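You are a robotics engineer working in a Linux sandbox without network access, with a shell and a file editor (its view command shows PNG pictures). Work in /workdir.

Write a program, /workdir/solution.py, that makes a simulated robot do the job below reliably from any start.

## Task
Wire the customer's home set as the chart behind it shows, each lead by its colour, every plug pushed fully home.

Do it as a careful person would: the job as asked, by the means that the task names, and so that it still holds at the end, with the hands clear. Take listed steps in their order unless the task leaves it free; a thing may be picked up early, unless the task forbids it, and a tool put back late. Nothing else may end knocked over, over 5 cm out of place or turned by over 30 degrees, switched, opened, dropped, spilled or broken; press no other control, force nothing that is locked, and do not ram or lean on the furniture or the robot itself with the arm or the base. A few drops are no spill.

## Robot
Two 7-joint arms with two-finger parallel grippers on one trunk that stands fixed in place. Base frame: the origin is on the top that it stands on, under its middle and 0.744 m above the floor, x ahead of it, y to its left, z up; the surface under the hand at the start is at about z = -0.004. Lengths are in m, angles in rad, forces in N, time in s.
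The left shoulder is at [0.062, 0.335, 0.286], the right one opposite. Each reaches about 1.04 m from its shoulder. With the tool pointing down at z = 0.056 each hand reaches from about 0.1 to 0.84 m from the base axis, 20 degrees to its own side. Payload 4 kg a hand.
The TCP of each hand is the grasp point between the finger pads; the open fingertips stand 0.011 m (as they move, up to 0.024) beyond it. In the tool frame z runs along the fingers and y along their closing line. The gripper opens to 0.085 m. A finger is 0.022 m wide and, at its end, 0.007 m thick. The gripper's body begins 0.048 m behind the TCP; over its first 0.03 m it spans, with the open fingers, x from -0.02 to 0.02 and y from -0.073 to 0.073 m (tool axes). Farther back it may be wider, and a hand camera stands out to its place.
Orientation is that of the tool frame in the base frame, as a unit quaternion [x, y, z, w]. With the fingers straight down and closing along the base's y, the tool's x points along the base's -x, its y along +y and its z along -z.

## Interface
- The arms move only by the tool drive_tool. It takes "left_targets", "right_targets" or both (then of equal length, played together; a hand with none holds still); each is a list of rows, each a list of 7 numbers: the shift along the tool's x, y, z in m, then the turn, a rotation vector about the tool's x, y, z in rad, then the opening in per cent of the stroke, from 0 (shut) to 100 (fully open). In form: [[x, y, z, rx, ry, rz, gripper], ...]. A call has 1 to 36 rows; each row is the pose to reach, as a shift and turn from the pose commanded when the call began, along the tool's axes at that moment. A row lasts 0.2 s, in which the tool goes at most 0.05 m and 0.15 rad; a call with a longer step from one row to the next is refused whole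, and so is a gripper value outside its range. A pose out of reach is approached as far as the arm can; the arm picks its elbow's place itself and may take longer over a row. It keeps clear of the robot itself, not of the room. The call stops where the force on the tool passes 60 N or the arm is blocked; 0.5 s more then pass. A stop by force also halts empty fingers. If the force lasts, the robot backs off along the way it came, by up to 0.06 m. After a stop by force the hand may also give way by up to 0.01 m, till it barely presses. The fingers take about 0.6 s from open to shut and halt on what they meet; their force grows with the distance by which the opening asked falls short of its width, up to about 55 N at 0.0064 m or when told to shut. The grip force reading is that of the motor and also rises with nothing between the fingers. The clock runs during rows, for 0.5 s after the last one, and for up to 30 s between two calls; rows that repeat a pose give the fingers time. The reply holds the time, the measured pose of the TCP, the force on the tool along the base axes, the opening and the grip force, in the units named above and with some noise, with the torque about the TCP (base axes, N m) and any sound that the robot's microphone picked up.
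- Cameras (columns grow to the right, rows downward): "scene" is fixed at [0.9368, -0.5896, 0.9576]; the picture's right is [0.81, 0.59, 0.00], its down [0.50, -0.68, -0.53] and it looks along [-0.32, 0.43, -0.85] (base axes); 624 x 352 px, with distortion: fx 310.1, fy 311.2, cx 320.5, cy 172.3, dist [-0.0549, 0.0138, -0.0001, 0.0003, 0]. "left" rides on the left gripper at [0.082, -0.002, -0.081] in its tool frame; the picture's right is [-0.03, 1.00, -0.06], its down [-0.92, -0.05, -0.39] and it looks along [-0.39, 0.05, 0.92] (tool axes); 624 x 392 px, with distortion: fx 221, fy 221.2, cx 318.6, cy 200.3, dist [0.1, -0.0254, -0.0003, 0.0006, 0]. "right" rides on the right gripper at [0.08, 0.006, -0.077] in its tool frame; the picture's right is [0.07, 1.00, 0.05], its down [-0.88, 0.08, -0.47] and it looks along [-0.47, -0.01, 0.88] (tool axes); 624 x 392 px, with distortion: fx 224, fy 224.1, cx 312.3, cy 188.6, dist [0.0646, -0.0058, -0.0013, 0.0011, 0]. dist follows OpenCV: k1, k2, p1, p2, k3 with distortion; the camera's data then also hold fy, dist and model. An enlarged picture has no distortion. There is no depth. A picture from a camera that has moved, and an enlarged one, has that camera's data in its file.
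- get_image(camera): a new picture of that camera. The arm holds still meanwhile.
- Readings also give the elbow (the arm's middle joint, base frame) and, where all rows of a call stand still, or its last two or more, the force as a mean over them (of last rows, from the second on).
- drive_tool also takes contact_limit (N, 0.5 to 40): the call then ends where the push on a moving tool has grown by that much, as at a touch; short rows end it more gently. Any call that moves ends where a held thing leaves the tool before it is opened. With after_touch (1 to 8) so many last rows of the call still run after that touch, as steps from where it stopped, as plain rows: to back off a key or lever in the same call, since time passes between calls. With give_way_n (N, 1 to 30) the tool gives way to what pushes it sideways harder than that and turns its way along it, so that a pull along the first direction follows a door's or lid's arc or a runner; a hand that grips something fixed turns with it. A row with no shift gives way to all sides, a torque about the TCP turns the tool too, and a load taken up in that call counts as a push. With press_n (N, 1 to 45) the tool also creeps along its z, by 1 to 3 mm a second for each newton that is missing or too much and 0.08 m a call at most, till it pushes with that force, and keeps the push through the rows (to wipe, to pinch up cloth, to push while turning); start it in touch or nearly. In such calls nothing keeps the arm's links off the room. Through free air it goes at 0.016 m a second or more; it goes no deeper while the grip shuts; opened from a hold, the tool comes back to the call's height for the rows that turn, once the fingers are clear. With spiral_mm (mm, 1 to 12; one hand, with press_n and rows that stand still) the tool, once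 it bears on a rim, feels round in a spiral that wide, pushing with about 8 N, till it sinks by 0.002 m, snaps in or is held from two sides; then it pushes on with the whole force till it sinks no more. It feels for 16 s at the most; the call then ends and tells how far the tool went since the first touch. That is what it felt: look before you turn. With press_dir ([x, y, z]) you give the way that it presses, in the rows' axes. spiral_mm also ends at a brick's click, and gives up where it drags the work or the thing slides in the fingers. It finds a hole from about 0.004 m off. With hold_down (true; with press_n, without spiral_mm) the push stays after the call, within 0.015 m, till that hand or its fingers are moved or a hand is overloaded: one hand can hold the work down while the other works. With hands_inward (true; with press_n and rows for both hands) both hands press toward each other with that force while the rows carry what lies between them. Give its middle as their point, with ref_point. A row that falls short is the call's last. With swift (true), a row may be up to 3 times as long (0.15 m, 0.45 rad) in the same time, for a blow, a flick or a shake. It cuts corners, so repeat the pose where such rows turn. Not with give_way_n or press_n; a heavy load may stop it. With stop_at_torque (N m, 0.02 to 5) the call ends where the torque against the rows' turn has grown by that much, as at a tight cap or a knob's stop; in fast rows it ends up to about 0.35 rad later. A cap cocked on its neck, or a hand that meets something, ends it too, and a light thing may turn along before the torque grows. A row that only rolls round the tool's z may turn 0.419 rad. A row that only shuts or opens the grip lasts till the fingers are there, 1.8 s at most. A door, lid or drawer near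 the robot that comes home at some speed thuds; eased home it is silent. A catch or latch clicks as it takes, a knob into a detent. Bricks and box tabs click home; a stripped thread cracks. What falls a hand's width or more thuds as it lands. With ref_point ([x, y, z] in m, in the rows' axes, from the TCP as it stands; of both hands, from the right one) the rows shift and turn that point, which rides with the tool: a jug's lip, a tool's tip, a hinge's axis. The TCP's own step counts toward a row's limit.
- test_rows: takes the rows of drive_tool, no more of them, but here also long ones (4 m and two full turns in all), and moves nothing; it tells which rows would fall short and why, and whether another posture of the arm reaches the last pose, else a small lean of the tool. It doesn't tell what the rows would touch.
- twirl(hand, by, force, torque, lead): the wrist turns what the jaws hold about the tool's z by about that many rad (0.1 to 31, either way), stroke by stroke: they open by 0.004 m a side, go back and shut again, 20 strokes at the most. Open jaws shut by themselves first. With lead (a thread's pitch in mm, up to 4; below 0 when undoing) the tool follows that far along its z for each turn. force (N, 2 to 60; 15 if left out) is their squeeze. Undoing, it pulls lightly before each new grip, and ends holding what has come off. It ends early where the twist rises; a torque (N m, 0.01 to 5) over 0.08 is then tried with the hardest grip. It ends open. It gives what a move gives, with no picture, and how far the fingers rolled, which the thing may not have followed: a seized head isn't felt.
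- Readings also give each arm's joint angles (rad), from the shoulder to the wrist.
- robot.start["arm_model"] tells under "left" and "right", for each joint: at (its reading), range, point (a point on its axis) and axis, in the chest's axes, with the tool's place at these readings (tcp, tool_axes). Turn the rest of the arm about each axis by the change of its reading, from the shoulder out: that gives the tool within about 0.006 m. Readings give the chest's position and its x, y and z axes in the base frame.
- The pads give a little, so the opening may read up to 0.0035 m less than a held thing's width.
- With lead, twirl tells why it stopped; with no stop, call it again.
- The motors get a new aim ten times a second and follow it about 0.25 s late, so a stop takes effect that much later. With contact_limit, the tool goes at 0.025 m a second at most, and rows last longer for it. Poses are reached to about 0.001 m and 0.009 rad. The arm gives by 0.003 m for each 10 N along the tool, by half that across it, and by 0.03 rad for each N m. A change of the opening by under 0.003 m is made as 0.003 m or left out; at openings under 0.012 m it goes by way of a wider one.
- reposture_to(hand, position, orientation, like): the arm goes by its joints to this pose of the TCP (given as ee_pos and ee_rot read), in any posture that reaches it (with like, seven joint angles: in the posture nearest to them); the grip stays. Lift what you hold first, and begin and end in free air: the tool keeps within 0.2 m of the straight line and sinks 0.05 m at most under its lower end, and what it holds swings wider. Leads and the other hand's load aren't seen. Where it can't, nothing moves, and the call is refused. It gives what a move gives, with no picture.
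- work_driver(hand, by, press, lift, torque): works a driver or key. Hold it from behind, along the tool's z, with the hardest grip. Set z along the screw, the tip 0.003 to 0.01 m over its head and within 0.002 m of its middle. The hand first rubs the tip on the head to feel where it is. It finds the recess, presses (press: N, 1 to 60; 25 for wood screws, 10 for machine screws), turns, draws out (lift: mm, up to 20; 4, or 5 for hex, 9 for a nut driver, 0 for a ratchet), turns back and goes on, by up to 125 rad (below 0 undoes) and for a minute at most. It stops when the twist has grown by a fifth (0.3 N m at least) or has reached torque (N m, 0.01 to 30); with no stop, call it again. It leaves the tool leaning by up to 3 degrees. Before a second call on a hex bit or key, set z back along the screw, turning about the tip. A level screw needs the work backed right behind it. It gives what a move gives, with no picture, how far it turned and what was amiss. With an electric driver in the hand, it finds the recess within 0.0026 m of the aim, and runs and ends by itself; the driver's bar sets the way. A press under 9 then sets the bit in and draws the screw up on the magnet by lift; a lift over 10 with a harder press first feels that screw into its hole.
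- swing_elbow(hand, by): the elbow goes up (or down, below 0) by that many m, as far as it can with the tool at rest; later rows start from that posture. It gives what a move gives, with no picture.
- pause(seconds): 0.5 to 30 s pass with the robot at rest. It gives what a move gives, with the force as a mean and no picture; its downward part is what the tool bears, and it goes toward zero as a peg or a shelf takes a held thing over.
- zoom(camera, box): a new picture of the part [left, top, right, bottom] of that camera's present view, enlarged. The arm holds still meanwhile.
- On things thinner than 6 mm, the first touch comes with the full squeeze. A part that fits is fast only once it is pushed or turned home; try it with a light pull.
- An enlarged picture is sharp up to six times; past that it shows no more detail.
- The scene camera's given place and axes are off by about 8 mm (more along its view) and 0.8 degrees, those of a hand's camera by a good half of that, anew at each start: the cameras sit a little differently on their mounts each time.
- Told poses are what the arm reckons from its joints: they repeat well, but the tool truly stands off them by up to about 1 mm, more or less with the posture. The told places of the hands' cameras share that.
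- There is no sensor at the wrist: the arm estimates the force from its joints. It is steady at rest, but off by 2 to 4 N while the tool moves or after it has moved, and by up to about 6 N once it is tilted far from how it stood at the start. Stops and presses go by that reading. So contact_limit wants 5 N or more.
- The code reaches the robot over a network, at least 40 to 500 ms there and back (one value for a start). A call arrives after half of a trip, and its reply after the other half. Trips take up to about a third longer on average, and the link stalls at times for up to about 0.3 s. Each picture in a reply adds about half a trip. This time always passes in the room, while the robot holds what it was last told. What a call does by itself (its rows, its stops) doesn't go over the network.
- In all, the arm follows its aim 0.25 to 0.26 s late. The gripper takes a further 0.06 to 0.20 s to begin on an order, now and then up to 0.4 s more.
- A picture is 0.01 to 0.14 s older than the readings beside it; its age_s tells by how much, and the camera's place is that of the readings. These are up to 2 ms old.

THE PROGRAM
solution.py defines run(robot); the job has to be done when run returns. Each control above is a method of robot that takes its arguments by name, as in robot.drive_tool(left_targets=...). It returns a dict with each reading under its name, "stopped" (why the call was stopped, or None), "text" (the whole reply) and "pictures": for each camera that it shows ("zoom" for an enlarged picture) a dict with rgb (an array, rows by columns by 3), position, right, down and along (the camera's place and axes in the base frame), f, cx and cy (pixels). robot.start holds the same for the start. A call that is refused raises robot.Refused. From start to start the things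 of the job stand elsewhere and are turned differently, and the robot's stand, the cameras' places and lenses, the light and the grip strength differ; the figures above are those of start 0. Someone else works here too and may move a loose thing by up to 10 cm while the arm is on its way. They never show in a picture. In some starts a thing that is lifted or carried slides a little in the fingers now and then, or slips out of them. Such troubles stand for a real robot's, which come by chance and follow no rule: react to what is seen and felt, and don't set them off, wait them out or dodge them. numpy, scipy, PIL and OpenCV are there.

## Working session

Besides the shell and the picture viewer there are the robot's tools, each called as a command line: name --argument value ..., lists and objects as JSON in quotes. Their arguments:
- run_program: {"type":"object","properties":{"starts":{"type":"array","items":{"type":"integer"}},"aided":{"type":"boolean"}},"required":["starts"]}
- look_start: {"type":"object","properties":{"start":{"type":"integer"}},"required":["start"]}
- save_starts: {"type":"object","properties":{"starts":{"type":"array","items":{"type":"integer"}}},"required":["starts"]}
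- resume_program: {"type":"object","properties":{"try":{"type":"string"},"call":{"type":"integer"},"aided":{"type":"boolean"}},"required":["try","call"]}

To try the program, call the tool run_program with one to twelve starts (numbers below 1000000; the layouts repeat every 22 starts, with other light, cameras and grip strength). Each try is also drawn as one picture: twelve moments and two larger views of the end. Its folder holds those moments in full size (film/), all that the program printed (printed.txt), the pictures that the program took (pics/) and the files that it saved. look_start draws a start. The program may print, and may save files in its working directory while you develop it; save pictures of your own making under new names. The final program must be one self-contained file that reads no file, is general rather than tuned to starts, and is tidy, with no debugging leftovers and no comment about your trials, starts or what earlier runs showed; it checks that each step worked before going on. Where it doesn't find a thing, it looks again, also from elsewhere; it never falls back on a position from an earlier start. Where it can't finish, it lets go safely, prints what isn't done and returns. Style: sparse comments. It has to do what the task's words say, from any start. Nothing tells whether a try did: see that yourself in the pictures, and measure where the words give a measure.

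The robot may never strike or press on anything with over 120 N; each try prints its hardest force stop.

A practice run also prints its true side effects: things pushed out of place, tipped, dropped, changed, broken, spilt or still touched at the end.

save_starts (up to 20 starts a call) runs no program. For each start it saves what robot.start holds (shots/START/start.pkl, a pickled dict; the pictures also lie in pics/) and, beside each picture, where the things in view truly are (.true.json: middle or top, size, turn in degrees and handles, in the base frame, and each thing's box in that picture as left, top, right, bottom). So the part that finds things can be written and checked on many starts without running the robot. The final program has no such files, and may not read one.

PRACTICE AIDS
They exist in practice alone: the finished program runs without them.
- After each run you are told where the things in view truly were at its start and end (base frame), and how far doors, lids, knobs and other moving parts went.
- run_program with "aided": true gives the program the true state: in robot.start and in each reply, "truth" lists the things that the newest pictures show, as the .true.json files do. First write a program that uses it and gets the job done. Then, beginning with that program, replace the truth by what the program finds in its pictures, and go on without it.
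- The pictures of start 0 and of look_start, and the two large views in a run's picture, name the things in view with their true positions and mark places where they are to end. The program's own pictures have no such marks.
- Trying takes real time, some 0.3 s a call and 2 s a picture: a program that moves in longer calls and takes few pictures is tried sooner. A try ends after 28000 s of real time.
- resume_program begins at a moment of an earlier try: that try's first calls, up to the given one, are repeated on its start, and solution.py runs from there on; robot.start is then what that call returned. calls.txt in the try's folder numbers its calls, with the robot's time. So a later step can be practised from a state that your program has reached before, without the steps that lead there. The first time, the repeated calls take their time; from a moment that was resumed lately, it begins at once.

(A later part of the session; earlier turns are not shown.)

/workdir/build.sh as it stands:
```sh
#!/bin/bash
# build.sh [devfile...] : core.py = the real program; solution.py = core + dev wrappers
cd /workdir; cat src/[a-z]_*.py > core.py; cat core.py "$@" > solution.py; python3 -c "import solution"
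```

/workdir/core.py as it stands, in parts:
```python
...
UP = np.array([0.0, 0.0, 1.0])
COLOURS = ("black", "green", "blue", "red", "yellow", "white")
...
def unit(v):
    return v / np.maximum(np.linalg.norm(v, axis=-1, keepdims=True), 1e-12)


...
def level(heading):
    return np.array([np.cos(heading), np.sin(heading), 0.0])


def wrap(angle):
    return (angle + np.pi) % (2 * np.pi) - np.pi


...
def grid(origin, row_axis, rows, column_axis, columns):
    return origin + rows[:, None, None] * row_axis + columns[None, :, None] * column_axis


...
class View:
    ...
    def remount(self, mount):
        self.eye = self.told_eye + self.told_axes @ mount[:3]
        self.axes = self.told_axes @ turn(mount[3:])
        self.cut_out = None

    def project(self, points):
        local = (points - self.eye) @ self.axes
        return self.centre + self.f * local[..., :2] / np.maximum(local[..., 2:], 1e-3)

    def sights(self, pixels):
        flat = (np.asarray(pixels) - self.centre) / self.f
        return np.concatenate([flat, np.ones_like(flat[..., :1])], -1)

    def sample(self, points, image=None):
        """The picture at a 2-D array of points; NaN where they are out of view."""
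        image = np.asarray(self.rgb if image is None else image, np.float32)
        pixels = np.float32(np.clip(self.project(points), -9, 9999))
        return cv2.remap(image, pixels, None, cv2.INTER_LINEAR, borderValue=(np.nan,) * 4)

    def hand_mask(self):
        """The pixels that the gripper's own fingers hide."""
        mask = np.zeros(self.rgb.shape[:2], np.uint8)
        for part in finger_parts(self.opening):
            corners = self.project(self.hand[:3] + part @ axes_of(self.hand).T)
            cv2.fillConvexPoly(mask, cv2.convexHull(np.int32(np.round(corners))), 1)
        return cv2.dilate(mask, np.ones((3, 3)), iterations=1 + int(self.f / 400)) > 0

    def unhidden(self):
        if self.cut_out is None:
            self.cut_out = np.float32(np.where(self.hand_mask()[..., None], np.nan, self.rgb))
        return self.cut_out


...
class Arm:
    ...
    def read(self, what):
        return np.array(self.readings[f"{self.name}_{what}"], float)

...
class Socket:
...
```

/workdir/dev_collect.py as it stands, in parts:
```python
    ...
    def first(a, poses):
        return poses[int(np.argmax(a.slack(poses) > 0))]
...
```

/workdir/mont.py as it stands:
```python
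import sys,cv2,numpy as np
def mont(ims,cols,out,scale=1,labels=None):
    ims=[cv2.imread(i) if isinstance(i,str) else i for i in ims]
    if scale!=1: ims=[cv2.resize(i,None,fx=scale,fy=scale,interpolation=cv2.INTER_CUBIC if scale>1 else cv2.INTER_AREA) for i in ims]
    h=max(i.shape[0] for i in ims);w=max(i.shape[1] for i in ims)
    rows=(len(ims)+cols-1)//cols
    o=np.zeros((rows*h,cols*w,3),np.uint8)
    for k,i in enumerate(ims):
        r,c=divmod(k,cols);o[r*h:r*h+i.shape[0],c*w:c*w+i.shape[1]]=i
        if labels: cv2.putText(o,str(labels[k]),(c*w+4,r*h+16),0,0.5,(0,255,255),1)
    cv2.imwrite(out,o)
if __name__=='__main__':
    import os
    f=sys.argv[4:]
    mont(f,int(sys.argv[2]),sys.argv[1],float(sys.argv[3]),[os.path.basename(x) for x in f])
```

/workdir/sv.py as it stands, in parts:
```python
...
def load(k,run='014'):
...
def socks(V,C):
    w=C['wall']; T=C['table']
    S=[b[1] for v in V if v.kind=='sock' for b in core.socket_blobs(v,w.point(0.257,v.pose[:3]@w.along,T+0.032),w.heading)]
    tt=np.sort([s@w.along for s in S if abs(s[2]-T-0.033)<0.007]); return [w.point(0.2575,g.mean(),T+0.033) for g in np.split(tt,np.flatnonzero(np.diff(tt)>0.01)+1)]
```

View /workdir/v/a.png

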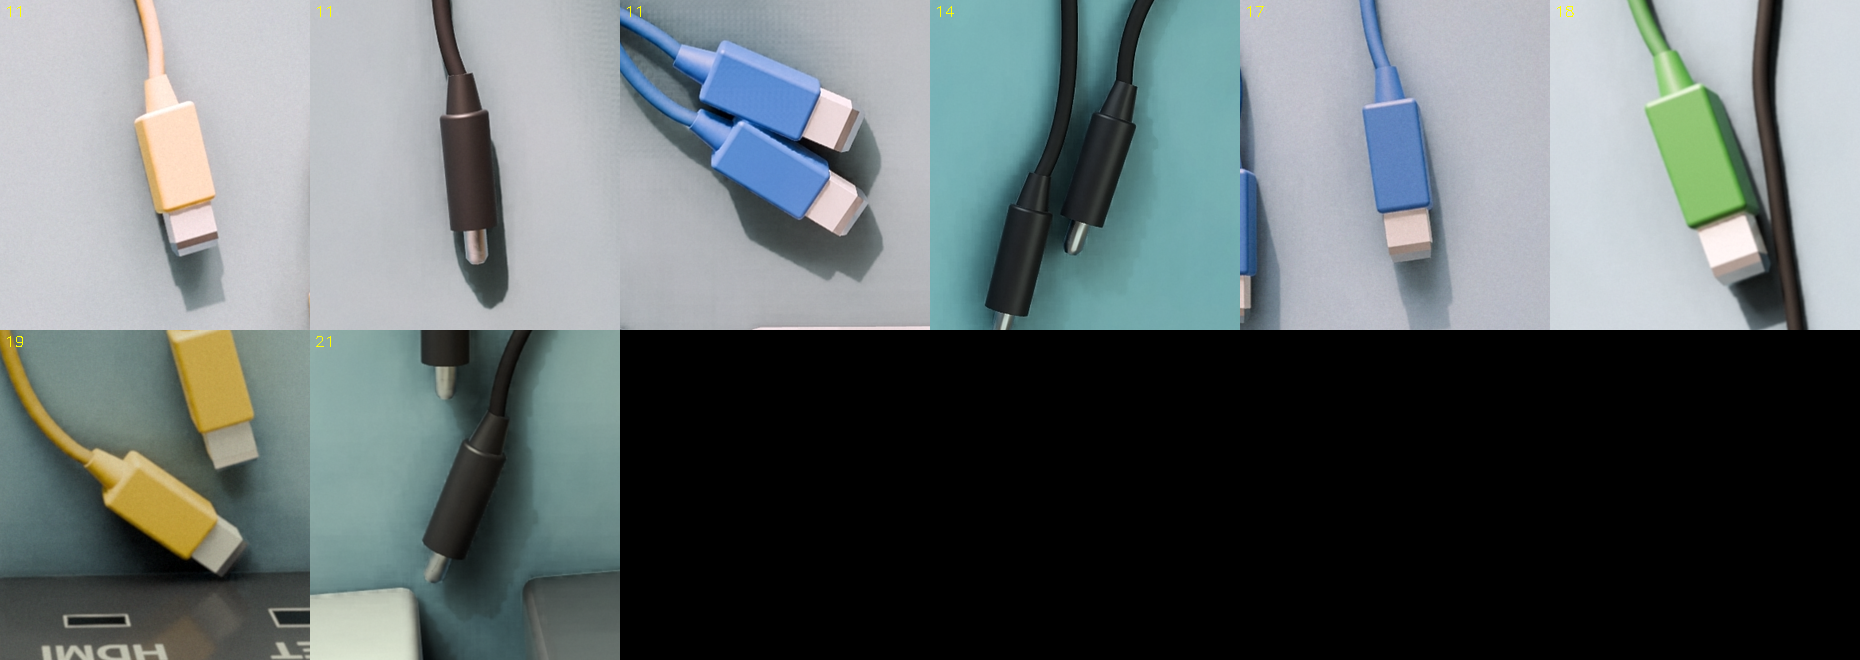

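View /workdir/v/b.png

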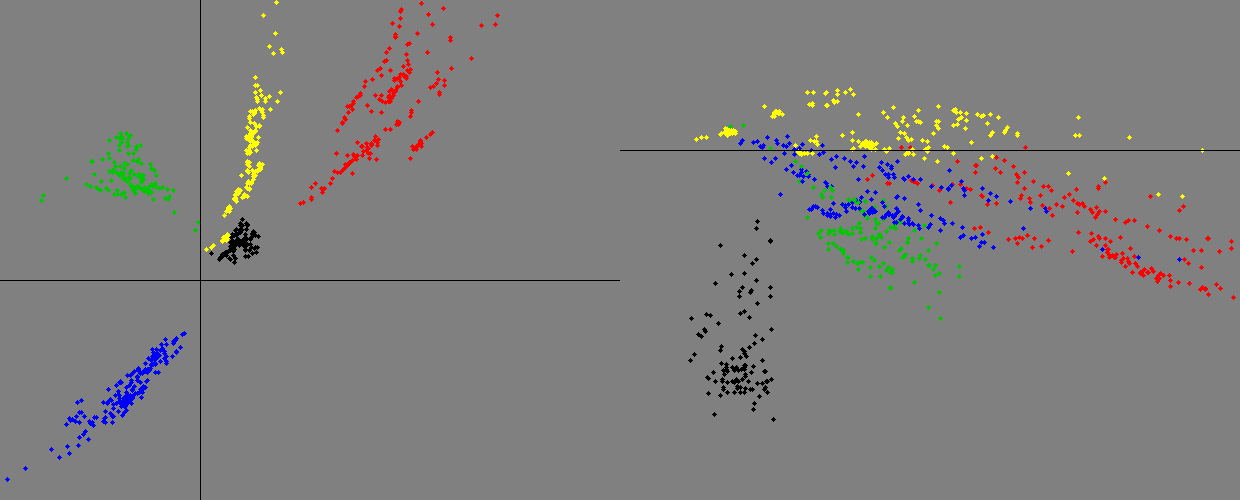

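```bash
cd /workdir && cat >> src/e_socket.py <<'E'
class Bench:
    """The table in front of the row of devices."""

    def __init__(self, wall, table, sockets):
        centres = np.array([socket.centre for socket in sockets])
        self.sockets, self.table = sockets, table
        self.heading, self.normal, self.along = wall.heading, wall.normal, wall.along
        self.origin = wall.point(np.median(wall.out(centres)), centres[0] @ wall.along, 0)
        self.length = (centres[-1] - centres[0]) @ wall.along

    def point(self, out, along, height=0.0):
        return self.origin + out * self.normal + along * self.along + (self.table + height) * UP

    def local(self, points):
        """Distance from the devices' fronts, from the first socket along the row, and height."""
        offset = points - self.origin
        return offset @ self.normal, offset @ self.along, points[..., 2] - self.table

    def holds(self, points):
        out, along, _ = self.local(points)
        return (out > 0) & (out < 0.29) & (along > -0.2) & (along < self.length + 0.22)


E
cat > src/f_plug.py <<'E'
# Plugs. A plug's origin is the middle of its body's front; its x runs back towards the cable.

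@dataclass(frozen=True)
class Kind:
    socket: str
    body: tuple
    nose: tuple
    boot: float = 0.009

    def parts(self):
        """Point clouds whose hulls are the body, the boot and the nose."""
        ring = np.array([(0, np.cos(a), np.sin(a)) for a in (np.arange(16) + 0.5) * np.pi / 8])

        def section(x, width, height, rounding):
            rounding = width / 2 if self.socket == "round" else rounding
            return [x, 0, 0] + ring * rounding + np.sign(ring) * ([0, width / 2, height / 2] - np.r_[rounding])

        (length, width, height), (reach, *nose), cut = self.body, self.nose, 0.0009
        body = [section(x, width - less, height - less, 0.0012)
                for x, less in ((0, 2 * cut), (cut, 0), (length - cut, 0), (length, 2 * cut))]
        boot = [section(length + x, d, d, d / 2) for x, d in ((0, 0.0085), (self.boot, 0.0055))]
        tip = [section(x, nose[0] - less, nose[1] - less, 0.0002)
               for x, less in ((0, 0), (0.002 - reach, 0), (-reach, 0.003))]
        return np.vstack(body), np.vstack(boot), np.vstack(tip)


NETWORK = Kind("square", (0.0275, 0.0143, 0.0123), (0.0115, 0.0117, 0.008))
KINDS = {"black": Kind("round", (0.0275, 0.0115, 0.0115), (0.009, 0.005, 0.005)),
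         "white": Kind("flat", (0.025, 0.02, 0.011), (0.009, 0.014, 0.0045)),
         "green": NETWORK, "blue": NETWORK, "red": NETWORK, "yellow": NETWORK}


@dataclass(eq=False)
class Plug:
    colour: str
    state: np.ndarray  # x, y, z, heading, pitch, roll, scale
    score: float = 0.0

    @property
    def kind(self):
        return KINDS[self.colour]

    @property
    def heading(self):
        return wrap(self.state[3])

    @property
    def axes(self):
        return Rotation.from_euler("ZYX", self.state[3:6]).as_matrix()

    @property
    def middle(self):
        return self.place([self.kind.body[0] / 2, 0, 0])

    def place(self, points):
        return self.state[:3] + self.state[6] * np.asarray(points) @ self.axes.T

    def mask(self, view, grow=0.0):
        mask = np.zeros(view.rgb.shape[:2], np.uint8)
        for part in self.kind.parts():
            outline = cv2.convexHull(np.int32(np.round(view.project(self.place(part)))))
            cv2.fillConvexPoly(mask, outline, 1)
        pixels = int(grow * view.f / np.linalg.norm(self.middle - view.eye))
        return cv2.dilate(mask, cv2.getStructuringElement(cv2.MORPH_ELLIPSE, (2 * pixels + 1,) * 2)) > 0


def over(values, limit, softness):
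    return np.clip((values - limit) / softness + 0.5, 0, 1)


def tint(difference):
    """Lightness, hue in degrees and strength of a difference of log colours."""
    red, green, blue = np.moveaxis(difference, -1, 0)
    a, b = (red - green) / np.sqrt(2), (red + green - 2 * blue) / np.sqrt(6)
    return (red + green + blue) / 3, np.degrees(np.arctan2(b, a)), np.hypot(a, b)


def colour_maps(view, bench):
    """For each lead's colour, how much each pixel shows it, judged against the table nearby."""
    if view.colours is None:
        height, width = view.rgb.shape[:2]
        rays = view.sights(np.dstack(np.meshgrid(np.arange(width), np.arange(height)))) @ view.axes.T
        depth = (view.eye[2] - bench.table) / np.maximum(-rays[..., 2:], 1e-3)
        hidden = view.hand_mask()
        bare = bench.holds(view.eye + rays * depth) & ~hidden
        bare = bare if bare.sum() > 500 else ~hidden
        table = np.where(bare[..., None], view.rgb, np.median(view.rgb[bare], 0)).astype(np.uint8)
        shrink = min(31 * np.median(depth) / (0.08 * view.f), 1.0)
        table = cv2.resize(table, None, fx=shrink, fy=shrink, interpolation=cv2.INTER_NEAREST)
        table = cv2.medianBlur(cv2.copyMakeBorder(table, *[15] * 4, cv2.BORDER_REFLECT), 31)
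        table = cv2.resize(np.float32(table[15:-15, 15:-15]), (width, height))
        smooth = cv2.GaussianBlur(np.float32(view.rgb), (0, 0), 0.7)
        light, hue, strength = tint(np.log((smooth + 10) / (table + 10)))
        vivid, warm = strength + 0.25 * np.minimum(light, 0), strength * np.cos(np.radians(hue - 35))

        def band(low, high, least):
            return over(hue, low, 6) * over(high, hue, 6) * over(vivid, least, least / 2)

        maps = {"red": band(-10, 59, 0.34), "green": band(89, 175, 0.13), "blue": band(-150, -80, 0.14),
                "yellow": band(55, 89, 0.1 + 0.3 * np.abs(np.clip(light, -0.3, 0.6)))}
        plain = np.clip(1 - sum(maps.values()), 0, 1)
        maps["black"] = plain * over(2 * warm - light, 0.75, 0.3) * over(-light, 0.25, 0.2)
        maps["white"] = plain * over(warm + 0.4 * light, 0.085, 0.06) * over(light, -0.2, 0.2)
        view.colours = {colour: np.float32(np.where(hidden, np.nan, maps[colour])) for colour in COLOURS}
    return view.colours


def plug_template(kind, heading, pixel):
    offsets = pixel * np.mgrid[-24:25, -24:25]
    x = offsets[0] * np.cos(heading) + offsets[1] * np.sin(heading)
    y = np.abs(offsets[1] * np.cos(heading) - offsets[0] * np.sin(heading))
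    end, side = kind.body[0] / 2, kind.body[1] / 2
    zones = [(0.8, -end, end, -1, side), (0.2, end, end + 0.016, -1, 0.002),
             (-0.3, end + 0.002, end + 0.014, 0.005, side + 0.004),
             (-0.3, -end - 0.02, -end - 0.001, -1, 0.004), (-0.25, -end, end, side + 0.002, side + 0.007)]
    template = 0
    for weight, x0, x1, y0, y1 in zones:
        zone = over(x, x0, pixel) * over(x1, x, pixel) * over(y, y0, pixel) * over(y1, y, pixel)
        template = template + weight * zone / zone.sum()
    return np.float32(template)


def find_plugs(view, bench, colour):
    """The loose plugs of a colour that a picture shows, best first."""
    kind, pixel = KINDS[colour], 0.0015
    shown = colour_maps(view, bench)[colour].copy()
    for plug in bench.plugged():
        shown[plug.mask(view, 0.003)] = 0
    plan = grid(bench.point(0, bench.local(view.eye)[1], 0.006), bench.normal,
                np.arange(-0.015, 0.31, pixel), bench.along, np.arange(-0.3, 0.3, pixel))
    shown = np.nan_to_num(view.sample(plan, shown)) * (bench.local(plan)[0] > -0.003)
    if shown.sum() < 80:
        return []
    headings = np.radians(np.arange(-180, 180, 10))
    scores = np.array([cv2.filter2D(shown, -1, plug_template(kind, heading, pixel),
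                                    borderType=cv2.BORDER_CONSTANT) for heading in headings])
    scores *= bench.holds(plan)
    peaks = np.argwhere((scores == ndimage.maximum_filter(scores, (7, 5, 5), mode="wrap")) & (scores > 0.45))
    guesses = []
    for k, row, column in sorted(peaks, key=lambda at: -scores[tuple(at)])[:8]:
        heading = bench.heading + headings[k]
        front = plan[row, column] - level(heading) * kind.body[0] / 2
        state = np.r_[front[:2], bench.table + kind.body[2] / 2, heading, 0, 0, 1]
        guesses.append(fit_plug(Plug(colour, state), [view], bench, LYING))
    return distinct(guesses)


def distinct(plugs):
    kept = []
    for plug in sorted(plugs, key=lambda plug: -plug.score):
        if plug.score > LEAST_SCORE and all(np.linalg.norm(plug.middle - other.middle) > 0.0105
                                            for other in kept):
            kept.append(plug)
    return kept


def outline(plug, view):
    """Points on a plug's outline in its own axes, their normals in the picture, and their part."""
    parts = plug.kind.parts()
    pixels = [np.float32(view.project(plug.place(part))) for part in parts]
    rims = [cv2.convexHull(p, returnPoints=False)[:, 0] for p in pixels]
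    from_behind = (view.eye - plug.state[:3]) @ plug.axes[:, 0] > -0.01
    spacing = max(0.0009 * view.f / np.linalg.norm(plug.middle - view.eye), 1.0)
    found = []
    for number, covers in enumerate(([1] if from_behind else [1, 2], [0], [0])):
        loop = np.r_[rims[number], rims[number][0]]
        sides = np.diff(pixels[number][loop], axis=0)
        run = np.r_[0, np.cumsum(np.linalg.norm(sides, axis=1))]
        at = np.arange(0, run[-1], spacing)
        points = np.transpose([np.interp(at, run, c) for c in parts[number][loop].T])
        normals = unit(sides)[np.searchsorted(run, at, "right") - 1, ::-1] * [1, -1]
        seen = np.ones(len(at), bool)
        for other in covers:
            rim = pixels[other][rims[other]]
            outward = unit(np.roll(rim, -1, 0) - rim)[:, ::-1] * [1, -1]
            beyond = view.project(plug.place(points)) @ outward.T - (rim * outward).sum(1)
            seen &= beyond.max(1) > spacing
        found.append((points[seen], normals[seen], np.full(seen.sum(), number)))
    return [np.concatenate(column) for column in zip(*found)]


def edge_evidence(plug, view, bench, offsets):
    """How much the picture looks like the plug's edge at these offsets from its outline."""
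    points, normals, part = outline(plug, view)
    pixels = view.project(plug.place(points))
    per_metre = view.f / ((plug.middle - view.eye) @ view.axes[:, 2])
    lines = np.float32(pixels[:, None] + normals[:, None] * offsets[:, None] * per_metre)
    shown, rgb = (cv2.remap(image, lines, None, cv2.INTER_LINEAR, borderValue=(np.nan,) * 4)
                  for image in (colour_maps(view, bench)[plug.colour], view.unhidden()))

    def step(values, blur):
        sigma = max(blur, 0.8 / per_metre) / (offsets[1] - offsets[0])
        slope = ndimage.gaussian_filter1d(values, sigma, 1, order=1, mode="nearest", truncate=2.5)
        return np.nan_to_num(2.5 * sigma * slope)

    contrast = np.linalg.norm(step(np.sqrt(rgb / 255), 0.00015), axis=2)
    contrast /= contrast + 0.06
    falls = np.clip(-step(shown, 0.0004), -0.3, 1)
    evidence = np.where(part[:, None] < 2, contrast * (0.6 + falls), 0.8 * contrast)
    nudged = [view.project(Plug(plug.colour, plug.state + d).place(points)) for d in 1e-5 * np.eye(7)]
    motion = ((nudged - pixels) * normals).sum(2).T / (1e-5 * per_metre)
    seen = np.isfinite(shown[:, len(offsets) // 2])
    return evidence[seen], motion[seen]


LYING = (0.01, 0.01, 0.0002, 0.3, 0.01, 0.01, 0.02)
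ANYHOW = (0.01, 0.01, 0.002, 0.3, 0.08, 0.15, 0.03)
LEAST_SCORE = 0.2


def fit_plug(plug, views, bench, leeway, reach=0.004):
    """Moves a plug's model onto its outline in the pictures, and scores the match."""
    start, plug = plug.state, Plug(plug.colour, plug.state.copy())
    stiffness = np.diag(1 / np.square(leeway))
    for spread in np.geomspace(reach / 2, 0.00025, 6):
        offsets = np.arange(-1, 1.01, 0.04) * (0.001 + 2 * spread)
        evidence, motion = map(np.vstack, zip(*(edge_evidence(plug, v, bench, offsets) for v in views)))
        if len(evidence) < 10:
            return plug
        change = np.zeros(7)
        for _ in range(6):
            near = np.exp(-0.5 * ((offsets - (motion @ change)[:, None]) / spread) ** 2)
            votes = evidence ** 4 * near / (near.sum(1, keepdims=True) + 1e-9)
            total = votes.sum(1) + 1e-12
            weights = total / (total + 0.02) / (0.0006 + spread) ** 2
            pull = motion.T @ (weights * (votes @ offsets) / total) + stiffness @ (start - plug.state)
            change = np.linalg.solve(motion.T * weights @ motion + stiffness, pull)
        plug.state += change
    length, width, _ = plug.kind.body
    inside = plug.place(grid(0, np.eye(3)[0], np.linspace(0.1, 0.9, 12) * length,
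                             np.eye(3)[1], np.linspace(-0.38, 0.38, 6) * width))
    filled = np.array([view.sample(inside, colour_maps(view, bench)[plug.colour]) for view in views])
    plug.score = (evidence * near).max(1).mean() * np.nansum(filled) / max(np.isfinite(filled).sum(), 36)
    return plug


E
python3 - <<'E'
p='/workdir/src/b_view.py'; s=open(p).read()
s=s.replace("        self.cut_out = None\n","        self.cut_out = self.colours = None\n"); open(p,'w').write(s)
p='/workdir/src/e_socket.py'; s=open(p).read()
s=s.rstrip()+'''

    def seated(self, socket):
        return Plug(socket.colour, np.r_[socket.centre, self.heading, 0, 0, 1])

    def plugged(self):
        return [self.seated(socket) for socket in self.sockets if socket.filled]


'''
open(p,'w').write(s)
E
cat >> sv.py <<'E'
def bench(k,V,C):
    f=f'runs/014_start{k}/s.pkl'
    if not os.path.exists(f): pickle.dump(socks(V,C),open(f,'wb'))
    return core.Bench(C['wall'],C['table'],[core.Socket('',c) for c in pickle.load(open(f,'rb'))])
import cv2
BGR=dict(black=(0,0,0),green=(0,200,0),blue=(255,0,0),red=(0,0,255),yellow=(0,255,255),white=(255,255,255))
def seg(v,b):
    m=core.colour_maps(v,b); return np.uint8(np.clip(128+sum(np.nan_to_num(m[c])[...,None]*(np.array(BGR[c])-128) for c in m),0,255))
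def draw(v,plugs,im=None):
    im=v.rgb[...,::-1].copy() if im is None else im
    for p in plugs:
        for u in v.project(p.place(core.outline(p,v)[0])):
            if 0<=u[0]<623 and 0<=u[1]<387: im[int(round(u[1])),int(round(u[0]))]=(255,0,255)
        cv2.putText(im,'%s%.2f'%(p.colour[:3],p.score),tuple(np.int32(v.project(p.middle))+[14,0]),0,0.4,(0,255,255))
    return im
E
./build.sh; cat > t13.py <<'E'
from sv import *
from core import *
from mont import mont
import time,sys
ims=[]; R={c:[] for c in COLOURS}; bad=[]; t0=time.time(); n=0; WH={}
for k in range(11,22):
    V,C,L=load(k); b=bench(k,V,C); P={tuple(o['centre']):o for v in V for o in v.truth if 'plug' in o['name']}
    for i,v in enumerate(V):
        if v.kind!='mid': continue
        F=distinct([p for c in COLOURS for p in find_plugs(v,b,c)]); n+=1; used=[]; show=False
        for o in P.values():
            c=o['name'].split()[0]; u=v.project(np.array(o['centre']))
            m=[p for p in F if p.colour==c and np.linalg.norm((p.middle-o['centre'])[:2])<0.006 and abs(wrap(p.heading-np.radians(o['yaw']-90)))<0.3]; used+=m
            if not(25<u[0]<600 and 25<u[1]<360): continue
            if m: p=m[0]; R[c].append([p.score,*(1000*(p.middle-o['centre'])@p.axes)[:2],np.degrees(wrap(p.heading-np.radians(o['yaw']-90))),p.state[6]])
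            else: print('miss',k,i,c); show=True
        for p in F:
            if p.colour=='white': R['white'].append([p.score,0,0,0,p.state[6]]); WH.setdefault(k,[]).append(p)
            elif p not in used: print('false',k,i,p.colour,round(p.score,2)); show=True
        if show or (k in(11,14,18) and sum(p.colour=='white' for p in F)>1): ims+=[draw(v,F),seg(v,b)]
print((time.time()-t0)/n); np.set_printoptions(precision=2)
for c in R: print(c,len(R[c]),np.mean(R[c],0),np.std(R[c],0),np.sort(np.array(R[c])[:,0])[:6])
pickle.dump(WH,open('v/white.pkl','wb')); mont(ims[:12],4,'v/a.png',0.8)
E
OMP_NUM_THREADS=1 python3 t13.py
```

```text
miss 11 26 black
false 11 26 black 0.84
false 11 26 black 0.36
false 11 26 black 0.31
false 11 31 black 0.47
false 11 31 blue 0.41
false 11 31 black 0.39
false 11 31 black 0.35
false 11 31 blue 0.33
false 11 31 black 0.32
false 12 24 black 0.29
false 12 24 black 0.27
false 12 35 yellow 0.22
false 13 15 black 0.63
false 13 15 black 0.62
false 13 23 black 0.47
false 13 23 blue 0.27
false 13 23 blue 0.21
false 14 15 black 0.38
false 14 15 yellow 0.2
false 14 18 black 0.52
false 14 18 black 0.41
false 14 35 black 0.51
false 14 35 blue 0.3
false 14 40 black 0.37
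false 15 25 black 0.31
false 15 29 yellow 0.29
false 15 29 black 0.23
false 16 33 black 0.27
false 16 33 black 0.22
false 17 15 black 0.49
false 17 15 black 0.47
false 17 37 black 0.51
false 17 37 black 0.44
false 17 37 black 0.42
false 17 37 black 0.41
false 18 15 black 0.52
false 18 15 black 0.34
false 18 15 black 0.34
false 18 15 black 0.33
false 18 15 black 0.31
false 18 15 black 0.29
false 18 19 black 0.52
false 18 19 black 0.49
false 18 19 black 0.47
false 18 19 black 0.44
false 18 19 black 0.41
false 18 19 black 0.36
false 18 19 blue 0.27
miss 18 33 black
miss 18 33 black
false 18 33 black 0.71
false 18 33 black 0.66
false 18 33 black 0.49
false 18 33 black 0.47
false 18 33 black 0.42
false 18 33 black 0.36
false 18 38 black 0.49
false 18 38 black 0.43
false 19 15 black 0.39
false 19 27 black 0.44
false 19 27 black 0.32
false 19 27 black 0.29
false 19 32 black 0.25
false 19 32 black 0.21
false 19 36 black 0.44
false 19 36 black 0.35
false 20 19 black 0.35
false 20 19 black 0.3
false 20 33 black 0.38
false 20 38 black 0.47
false 20 38 black 0.42
false 20 38 black 0.31
false 21 15 red 0.45
false 21 15 black 0.28
miss 21 25 black
false 21 25 black 0.49
false 21 25 black 0.44
false 21 25 black 0.36
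false 21 30 black 0.7
false 21 30 black 0.31
false 21 34 black 0.56
false 21 34 black 0.23
1.5351583686741916
black 28 [ 0.89 -0.47 -0.1  -0.05  1.  ] [0.1  0.79 0.84 0.98 0.01] [0.57 0.77 0.78 0.79 0.79 0.8 ]
green 46 [0.83 1.95 0.19 0.22 0.98] [0.07 0.93 0.8  0.97 0.02] [0.67 0.7  0.7  0.71 0.71 0.76]
blue 54 [0.8  2.24 0.17 0.03 1.01] [0.06 0.72 0.91 0.68 0.01] [0.61 0.63 0.64 0.72 0.74 0.74]
red 52 [0.91 2.25 0.22 0.13 1.  ] [0.05 0.79 0.75 0.56 0.01] [0.77 0.77 0.79 0.81 0.85 0.85]
yellow 46 [0.82 2.15 0.38 0.14 1.02] [0.06 0.63 0.8  0.6  0.01] [0.62 0.64 0.71 0.72 0.73 0.74]
white 44 [0.71 0.   0.   0.   1.03] [0.3  0.   0.   0.   0.02] [0.21 0.22 0.23 0.24 0.24 0.24]
```

View /workdir/v/a.png

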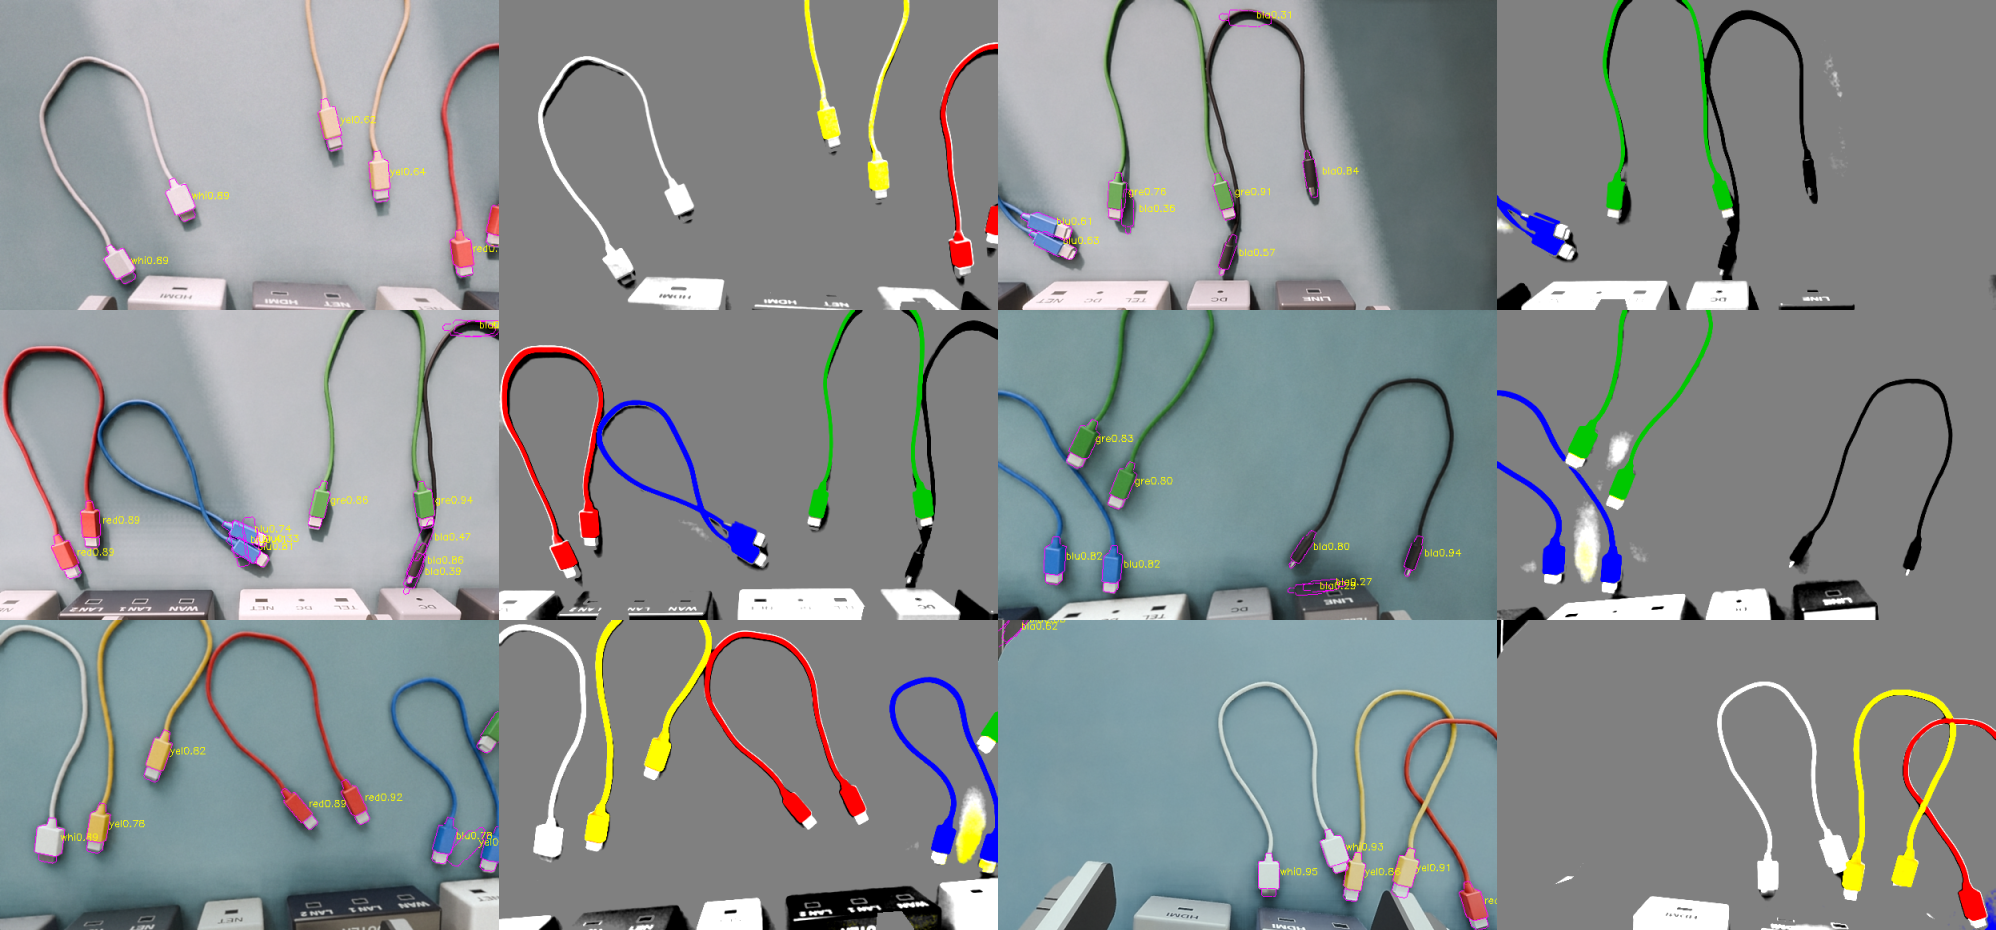

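```bash
cd /workdir && ls && cat build.sh && wc -l src/*.py
```

```text
ba0.py
ba1.py
build.sh
cam.py
core.py
dev_collect.py
dev_touch.py
devlog.py
fake.py
lg.py
lib0.py
log.pkl
mont.py
pics
reach.py
runs
shots
solution.py
src
start0
survey0.py
sv.py
t1.py
t10.py
t11.py
t12.py
t13.py
t2.py
t3.py
t4.py
t5.py
t6.py
t7.py
t8.py
t9.py
v
#!/bin/bash
# build.sh [devfile...] : core.py = the real program; solution.py = core + dev wrappers
cd /workdir; cat src/[a-z]_*.py > core.py; cat core.py "$@" > solution.py; python3 -c "import solution"
   93 src/a_base.py
  128 src/b_view.py
  177 src/c_arm.py
   56 src/d_wall.py
   86 src/e_socket.py
  236 src/f_plug.py
  776 total
```

```bash
cd /workdir && cat src/a_base.py src/b_view.py
```

```text
"""Wires the home set: reads the chart, finds the sockets, and plugs in each lead by its colour."""
import itertools
from dataclasses import dataclass

import cv2
import numpy as np
from scipy import ndimage, sparse
from scipy.optimize import least_squares, linear_sum_assignment
from scipy.spatial import cKDTree
from scipy.spatial.transform import Rotation

UP = np.array([0.0, 0.0, 1.0])
COLOURS = ("black", "green", "blue", "red", "yellow", "white")


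class Trouble(Exception):
    """A step did not work."""


# Geometry. A pose is [x, y, z, lean about x, lean about y, heading]; at zero the fingers point
# down and the hand's camera is on the far side.

def unit(v):
    return v / np.maximum(np.linalg.norm(v, axis=-1, keepdims=True), 1e-12)


def turn(vector):
    return Rotation.from_rotvec(vector).as_matrix()


def level(heading):
    return np.array([np.cos(heading), np.sin(heading), 0.0])


def wrap(angle):
    return (angle + np.pi) % (2 * np.pi) - np.pi


def axes_of(pose):
    return turn(pose[..., 3:] * (1 - UP)) @ turn(pose[..., 3:] * UP) @ np.diag([1.0, -1.0, -1.0])


def pose_of(point, axes):
    lean = unit(np.cross(axes[:, 2], UP)) * np.arccos(np.clip(-axes[2, 2], -1, 1))
    ahead = turn(lean).T @ axes[:, 0]
    return np.r_[point, lean[:2], np.arctan2(ahead[1], ahead[0])]


def hand_pose(point, heading, tilt=0.0, towards=None):
    towards = heading if towards is None else towards
    return np.r_[point, tilt * np.sin(towards), -tilt * np.cos(towards), wrap(heading)]


def shifted(pose, shift):
    return pose + np.r_[shift, 0, 0, 0]


def steps(poses, pace=1.0):
    path = []
    for a, b in zip(poses, poses[1:]):
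        size = max(np.linalg.norm((b - a)[:3]) / 0.035, np.linalg.norm((b - a)[3:]) / 0.12)
        path.extend(np.linspace(a, b, int(size / pace) + 2)[1:])
    return path


def grid(origin, row_axis, rows, column_axis, columns):
    return origin + rows[:, None, None] * row_axis + columns[None, :, None] * column_axis


def peak(values):
    """Index of the greatest value, refined by a parabola."""
    i = int(np.clip(np.argmax(values), 1, len(values) - 2))
    a, b, c = values[i - 1:i + 2]
    return i + np.clip((a - c) / min(2 * (a - 2 * b + c), -1e-9), -1, 1)


def finger_reach(opening):
    """How far the fingertips stand beyond the TCP; they swing on a parallel linkage."""
    return np.sqrt(0.0575 ** 2 - (opening / 2 - 0.0057) ** 2) - 0.0332


def finger_parts(opening):
    """The corners of each finger's pad, the pad's backing and the linkage, in the tool's axes."""
    sections = [(11, [(0, 0), (7, 0), (7, -37.5), (0, -37.5)]),
                (7.5, [(7, -6), (14, -12), (20, -42), (7, -42)]),
                (14, [(1, -40), (8, -37), (31, -44), (48, -75), (1, -75)]),
                (20, [(0, -43), (5, -38), (14, -40), (16, -50), (0, -50)])]
    parts = [np.array([(x, y, z) for x in (-half, half) for y, z in outline]) / 1000
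             + [0, opening / 2, finger_reach(opening)] for half, outline in sections]
    parts[3] = np.vstack([parts[3], [(x, y, -0.07) for x in (-0.02, 0.02) for y in (0.005, 0.03)]])
    return parts + [part * [1, -1, 1] for part in parts]


# Cameras

class View:
    """An undistorted picture with its camera."""

    def __init__(self, picture, mount, hand=None, opening=None):
        self.hand, self.opening = hand, opening
        self.rgb = np.ascontiguousarray(picture["rgb"], np.uint8)
        self.f = picture["f"]
        self.centre = np.array([picture["cx"], picture["cy"]]) - 0.5
        self.told_eye = np.array(picture["position"])
        self.told_axes = np.column_stack([picture[k] for k in ("right", "down", "along")])
        self.remount(mount)

    def remount(self, mount):
        self.eye = self.told_eye + self.told_axes @ mount[:3]
        self.axes = self.told_axes @ turn(mount[3:])
        self.cut_out = self.colours = None

    def project(self, points):
        local = (points - self.eye) @ self.axes
        return self.centre + self.f * local[..., :2] / np.maximum(local[..., 2:], 1e-3)

    def sights(self, pixels):
        flat = (np.asarray(pixels) - self.centre) / self.f
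        return np.concatenate([flat, np.ones_like(flat[..., :1])], -1)

    def sample(self, points, image=None):
        """The picture at a 2-D array of points; NaN where they are out of view."""
        image = np.asarray(self.rgb if image is None else image, np.float32)
        pixels = np.float32(np.clip(self.project(points), -9, 9999))
        return cv2.remap(image, pixels, None, cv2.INTER_LINEAR, borderValue=(np.nan,) * 4)

    def hand_mask(self):
        """The pixels that the gripper's own fingers hide."""
        mask = np.zeros(self.rgb.shape[:2], np.uint8)
        for part in finger_parts(self.opening):
            corners = self.project(self.hand[:3] + part @ axes_of(self.hand).T)
            cv2.fillConvexPoly(mask, cv2.convexHull(np.int32(np.round(corners))), 1)
        return cv2.dilate(mask, np.ones((3, 3)), iterations=1 + int(self.f / 400)) > 0

    def unhidden(self):
        if self.cut_out is None:
            self.cut_out = np.float32(np.where(self.hand_mask()[..., None], np.nan, self.rgb))
        return self.cut_out


def match_features(views):
    sift, found, pairs = cv2.SIFT_create(contrastThreshold=0.015), {}, []
    for i, view in enumerate(views):
        keys, codes = sift.detectAndCompute(cv2.cvtColor(view.rgb, cv2.COLOR_RGB2GRAY), None)
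        small = np.array([key.size < 10 for key in keys])
        if small.sum() > 10:
            found[i] = view.sights(cv2.KeyPoint_convert(keys)[small] - 0.25), codes[small]
    for i, j in itertools.combinations(found, 2):
        if np.linalg.norm(views[i].eye - views[j].eye) < 0.03:
            continue
        for best, second in cv2.BFMatcher().knnMatch(found[i][1], found[j][1], k=2):
            a, b = found[i][0][best.queryIdx], found[j][0][best.trainIdx]
            if best.distance < 0.75 * second.distance and np.linalg.norm(a - b) > 0.02:
                pairs.append([i, j, *a, *b])
    return np.array(pairs).reshape(-1, 8)


def locate_pads(views):
    """Where the point between the open finger pads lies in the camera's axes."""
    view, tool = views[0], axes_of(views[0].hand)
    # In mm from the tip of a pad's inner face; the first three run round its light flank.
    edges = np.array([[[11, 7, -4], [11, 7, -36]], [[11, 6.5, -37.5], [11, 2, -37.5]],
                      [[11, 1.2, -36], [11, 1.2, -4]], [[-11, 0, -25], [-11, 0, -4]],
                      [[-7, 0, 0], [7, 0, 0]], [[10, 1.5, -1], [10, 6.5, -1]]]) / 1000
    edges += [0, view.opening / 2, finger_reach(view.opening)]
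    edges = view.hand[:3] + np.vstack([edges, edges[:, ::-1] * [1, -1, 1]]) @ tool.T
    normals = unit(view.project(edges[:, 1]) - view.project(edges[:, 0]))[:, ::-1] * [-1, 1]
    points = np.linspace(edges[:, 0], edges[:, 1], 12)
    grey = np.mean([np.log(v.rgb.mean(2) + 10) for v in views if v.f == view.f], 0)
    slope = np.dstack([ndimage.gaussian_filter(grey, 0.8, order) for order in ((0, 1), (1, 0))])
    shift = np.zeros(3)
    for step, across, along in ((0.0005, 7, 24), (0.0001, 4, 6)):
        trials = np.mgrid[-across:across + 1, -across:across + 1, -along:along + 1]
        trials = shift + step * trials.reshape(3, -1).T @ tool.T
        seen = view.sample(trials[:, None] + points.reshape(-1, 3), slope)
        rise = (np.nan_to_num(seen).reshape(-1, *points.shape[:2], 2).mean(1) * normals).sum(2)
        strength = np.where(np.arange(12) % 6 < 3, np.maximum(rise, 0), np.abs(rise))
        shift = trials[np.argmax(np.sqrt(strength + 0.01).sum(1))]
    return (view.hand[:3] + shift - view.eye) @ view.axes


def calibrate(views):
    """Finds how a camera truly sits on its hand. Returns that and the points it saw."""
    pairs = match_features(views)
    told_eyes = np.array([view.told_eye for view in views])
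    told_axes = np.array([view.told_axes for view in views])
    f = np.array([view.f for view in views])

    def cross_rays(mount, pairs):
        i, j = pairs[:, :2].astype(int).T
        eyes, axes = told_eyes + told_axes @ mount[:3], told_axes @ turn(mount[3:])
        a = np.einsum("nij,nj->ni", axes[i], pairs[:, 2:5])
        b = np.einsum("nij,nj->ni", axes[j], pairs[:, 5:8])
        base, normal = eyes[j] - eyes[i], np.cross(a, b)
        slope = np.c_[np.einsum("nji,nj->ni", axes[i], np.cross(b, base))[:, :2] / f[i, None],
                      np.einsum("nji,nj->ni", axes[j], np.cross(a, base))[:, :2] / f[j, None]]
        miss = (normal * base).sum(1) / np.linalg.norm(slope, axis=1)
        spread = (normal ** 2).sum(1) + 1e-12
        depth = (np.cross(base, b) * normal).sum(1) / spread
        return miss, depth, spread, eyes[i] + a * depth[:, None]

    def misfit(mount):
        views[0].remount(mount)
        tcp = (views[0].hand[:3] - views[0].eye) @ views[0].axes
        return np.r_[cross_rays(mount, pairs[good])[0] / 0.3, mount / 0.01,
                     np.repeat([(tcp - seen) / 0.0002 for seen in pads], 30)]

    mount, pads = np.zeros(6), []
    for gate in (8, 4, 2, 1.2, 1):
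        miss, depth, spread, points = cross_rays(mount, pairs)
        good = (np.abs(miss) < gate) & (depth > 0.14) & (depth < 3)
        if good.sum() < 40:
            raise Trouble("a hand camera shows too little to be calibrated")
        mount = least_squares(misfit, mount, loss="soft_l1", x_scale=0.01).x
        for view in views:
            view.remount(mount)
        if 1 < gate <= 2:
            pads = [locate_pads(views)]
    return mount, points[good & (spread > 0.015)]
```

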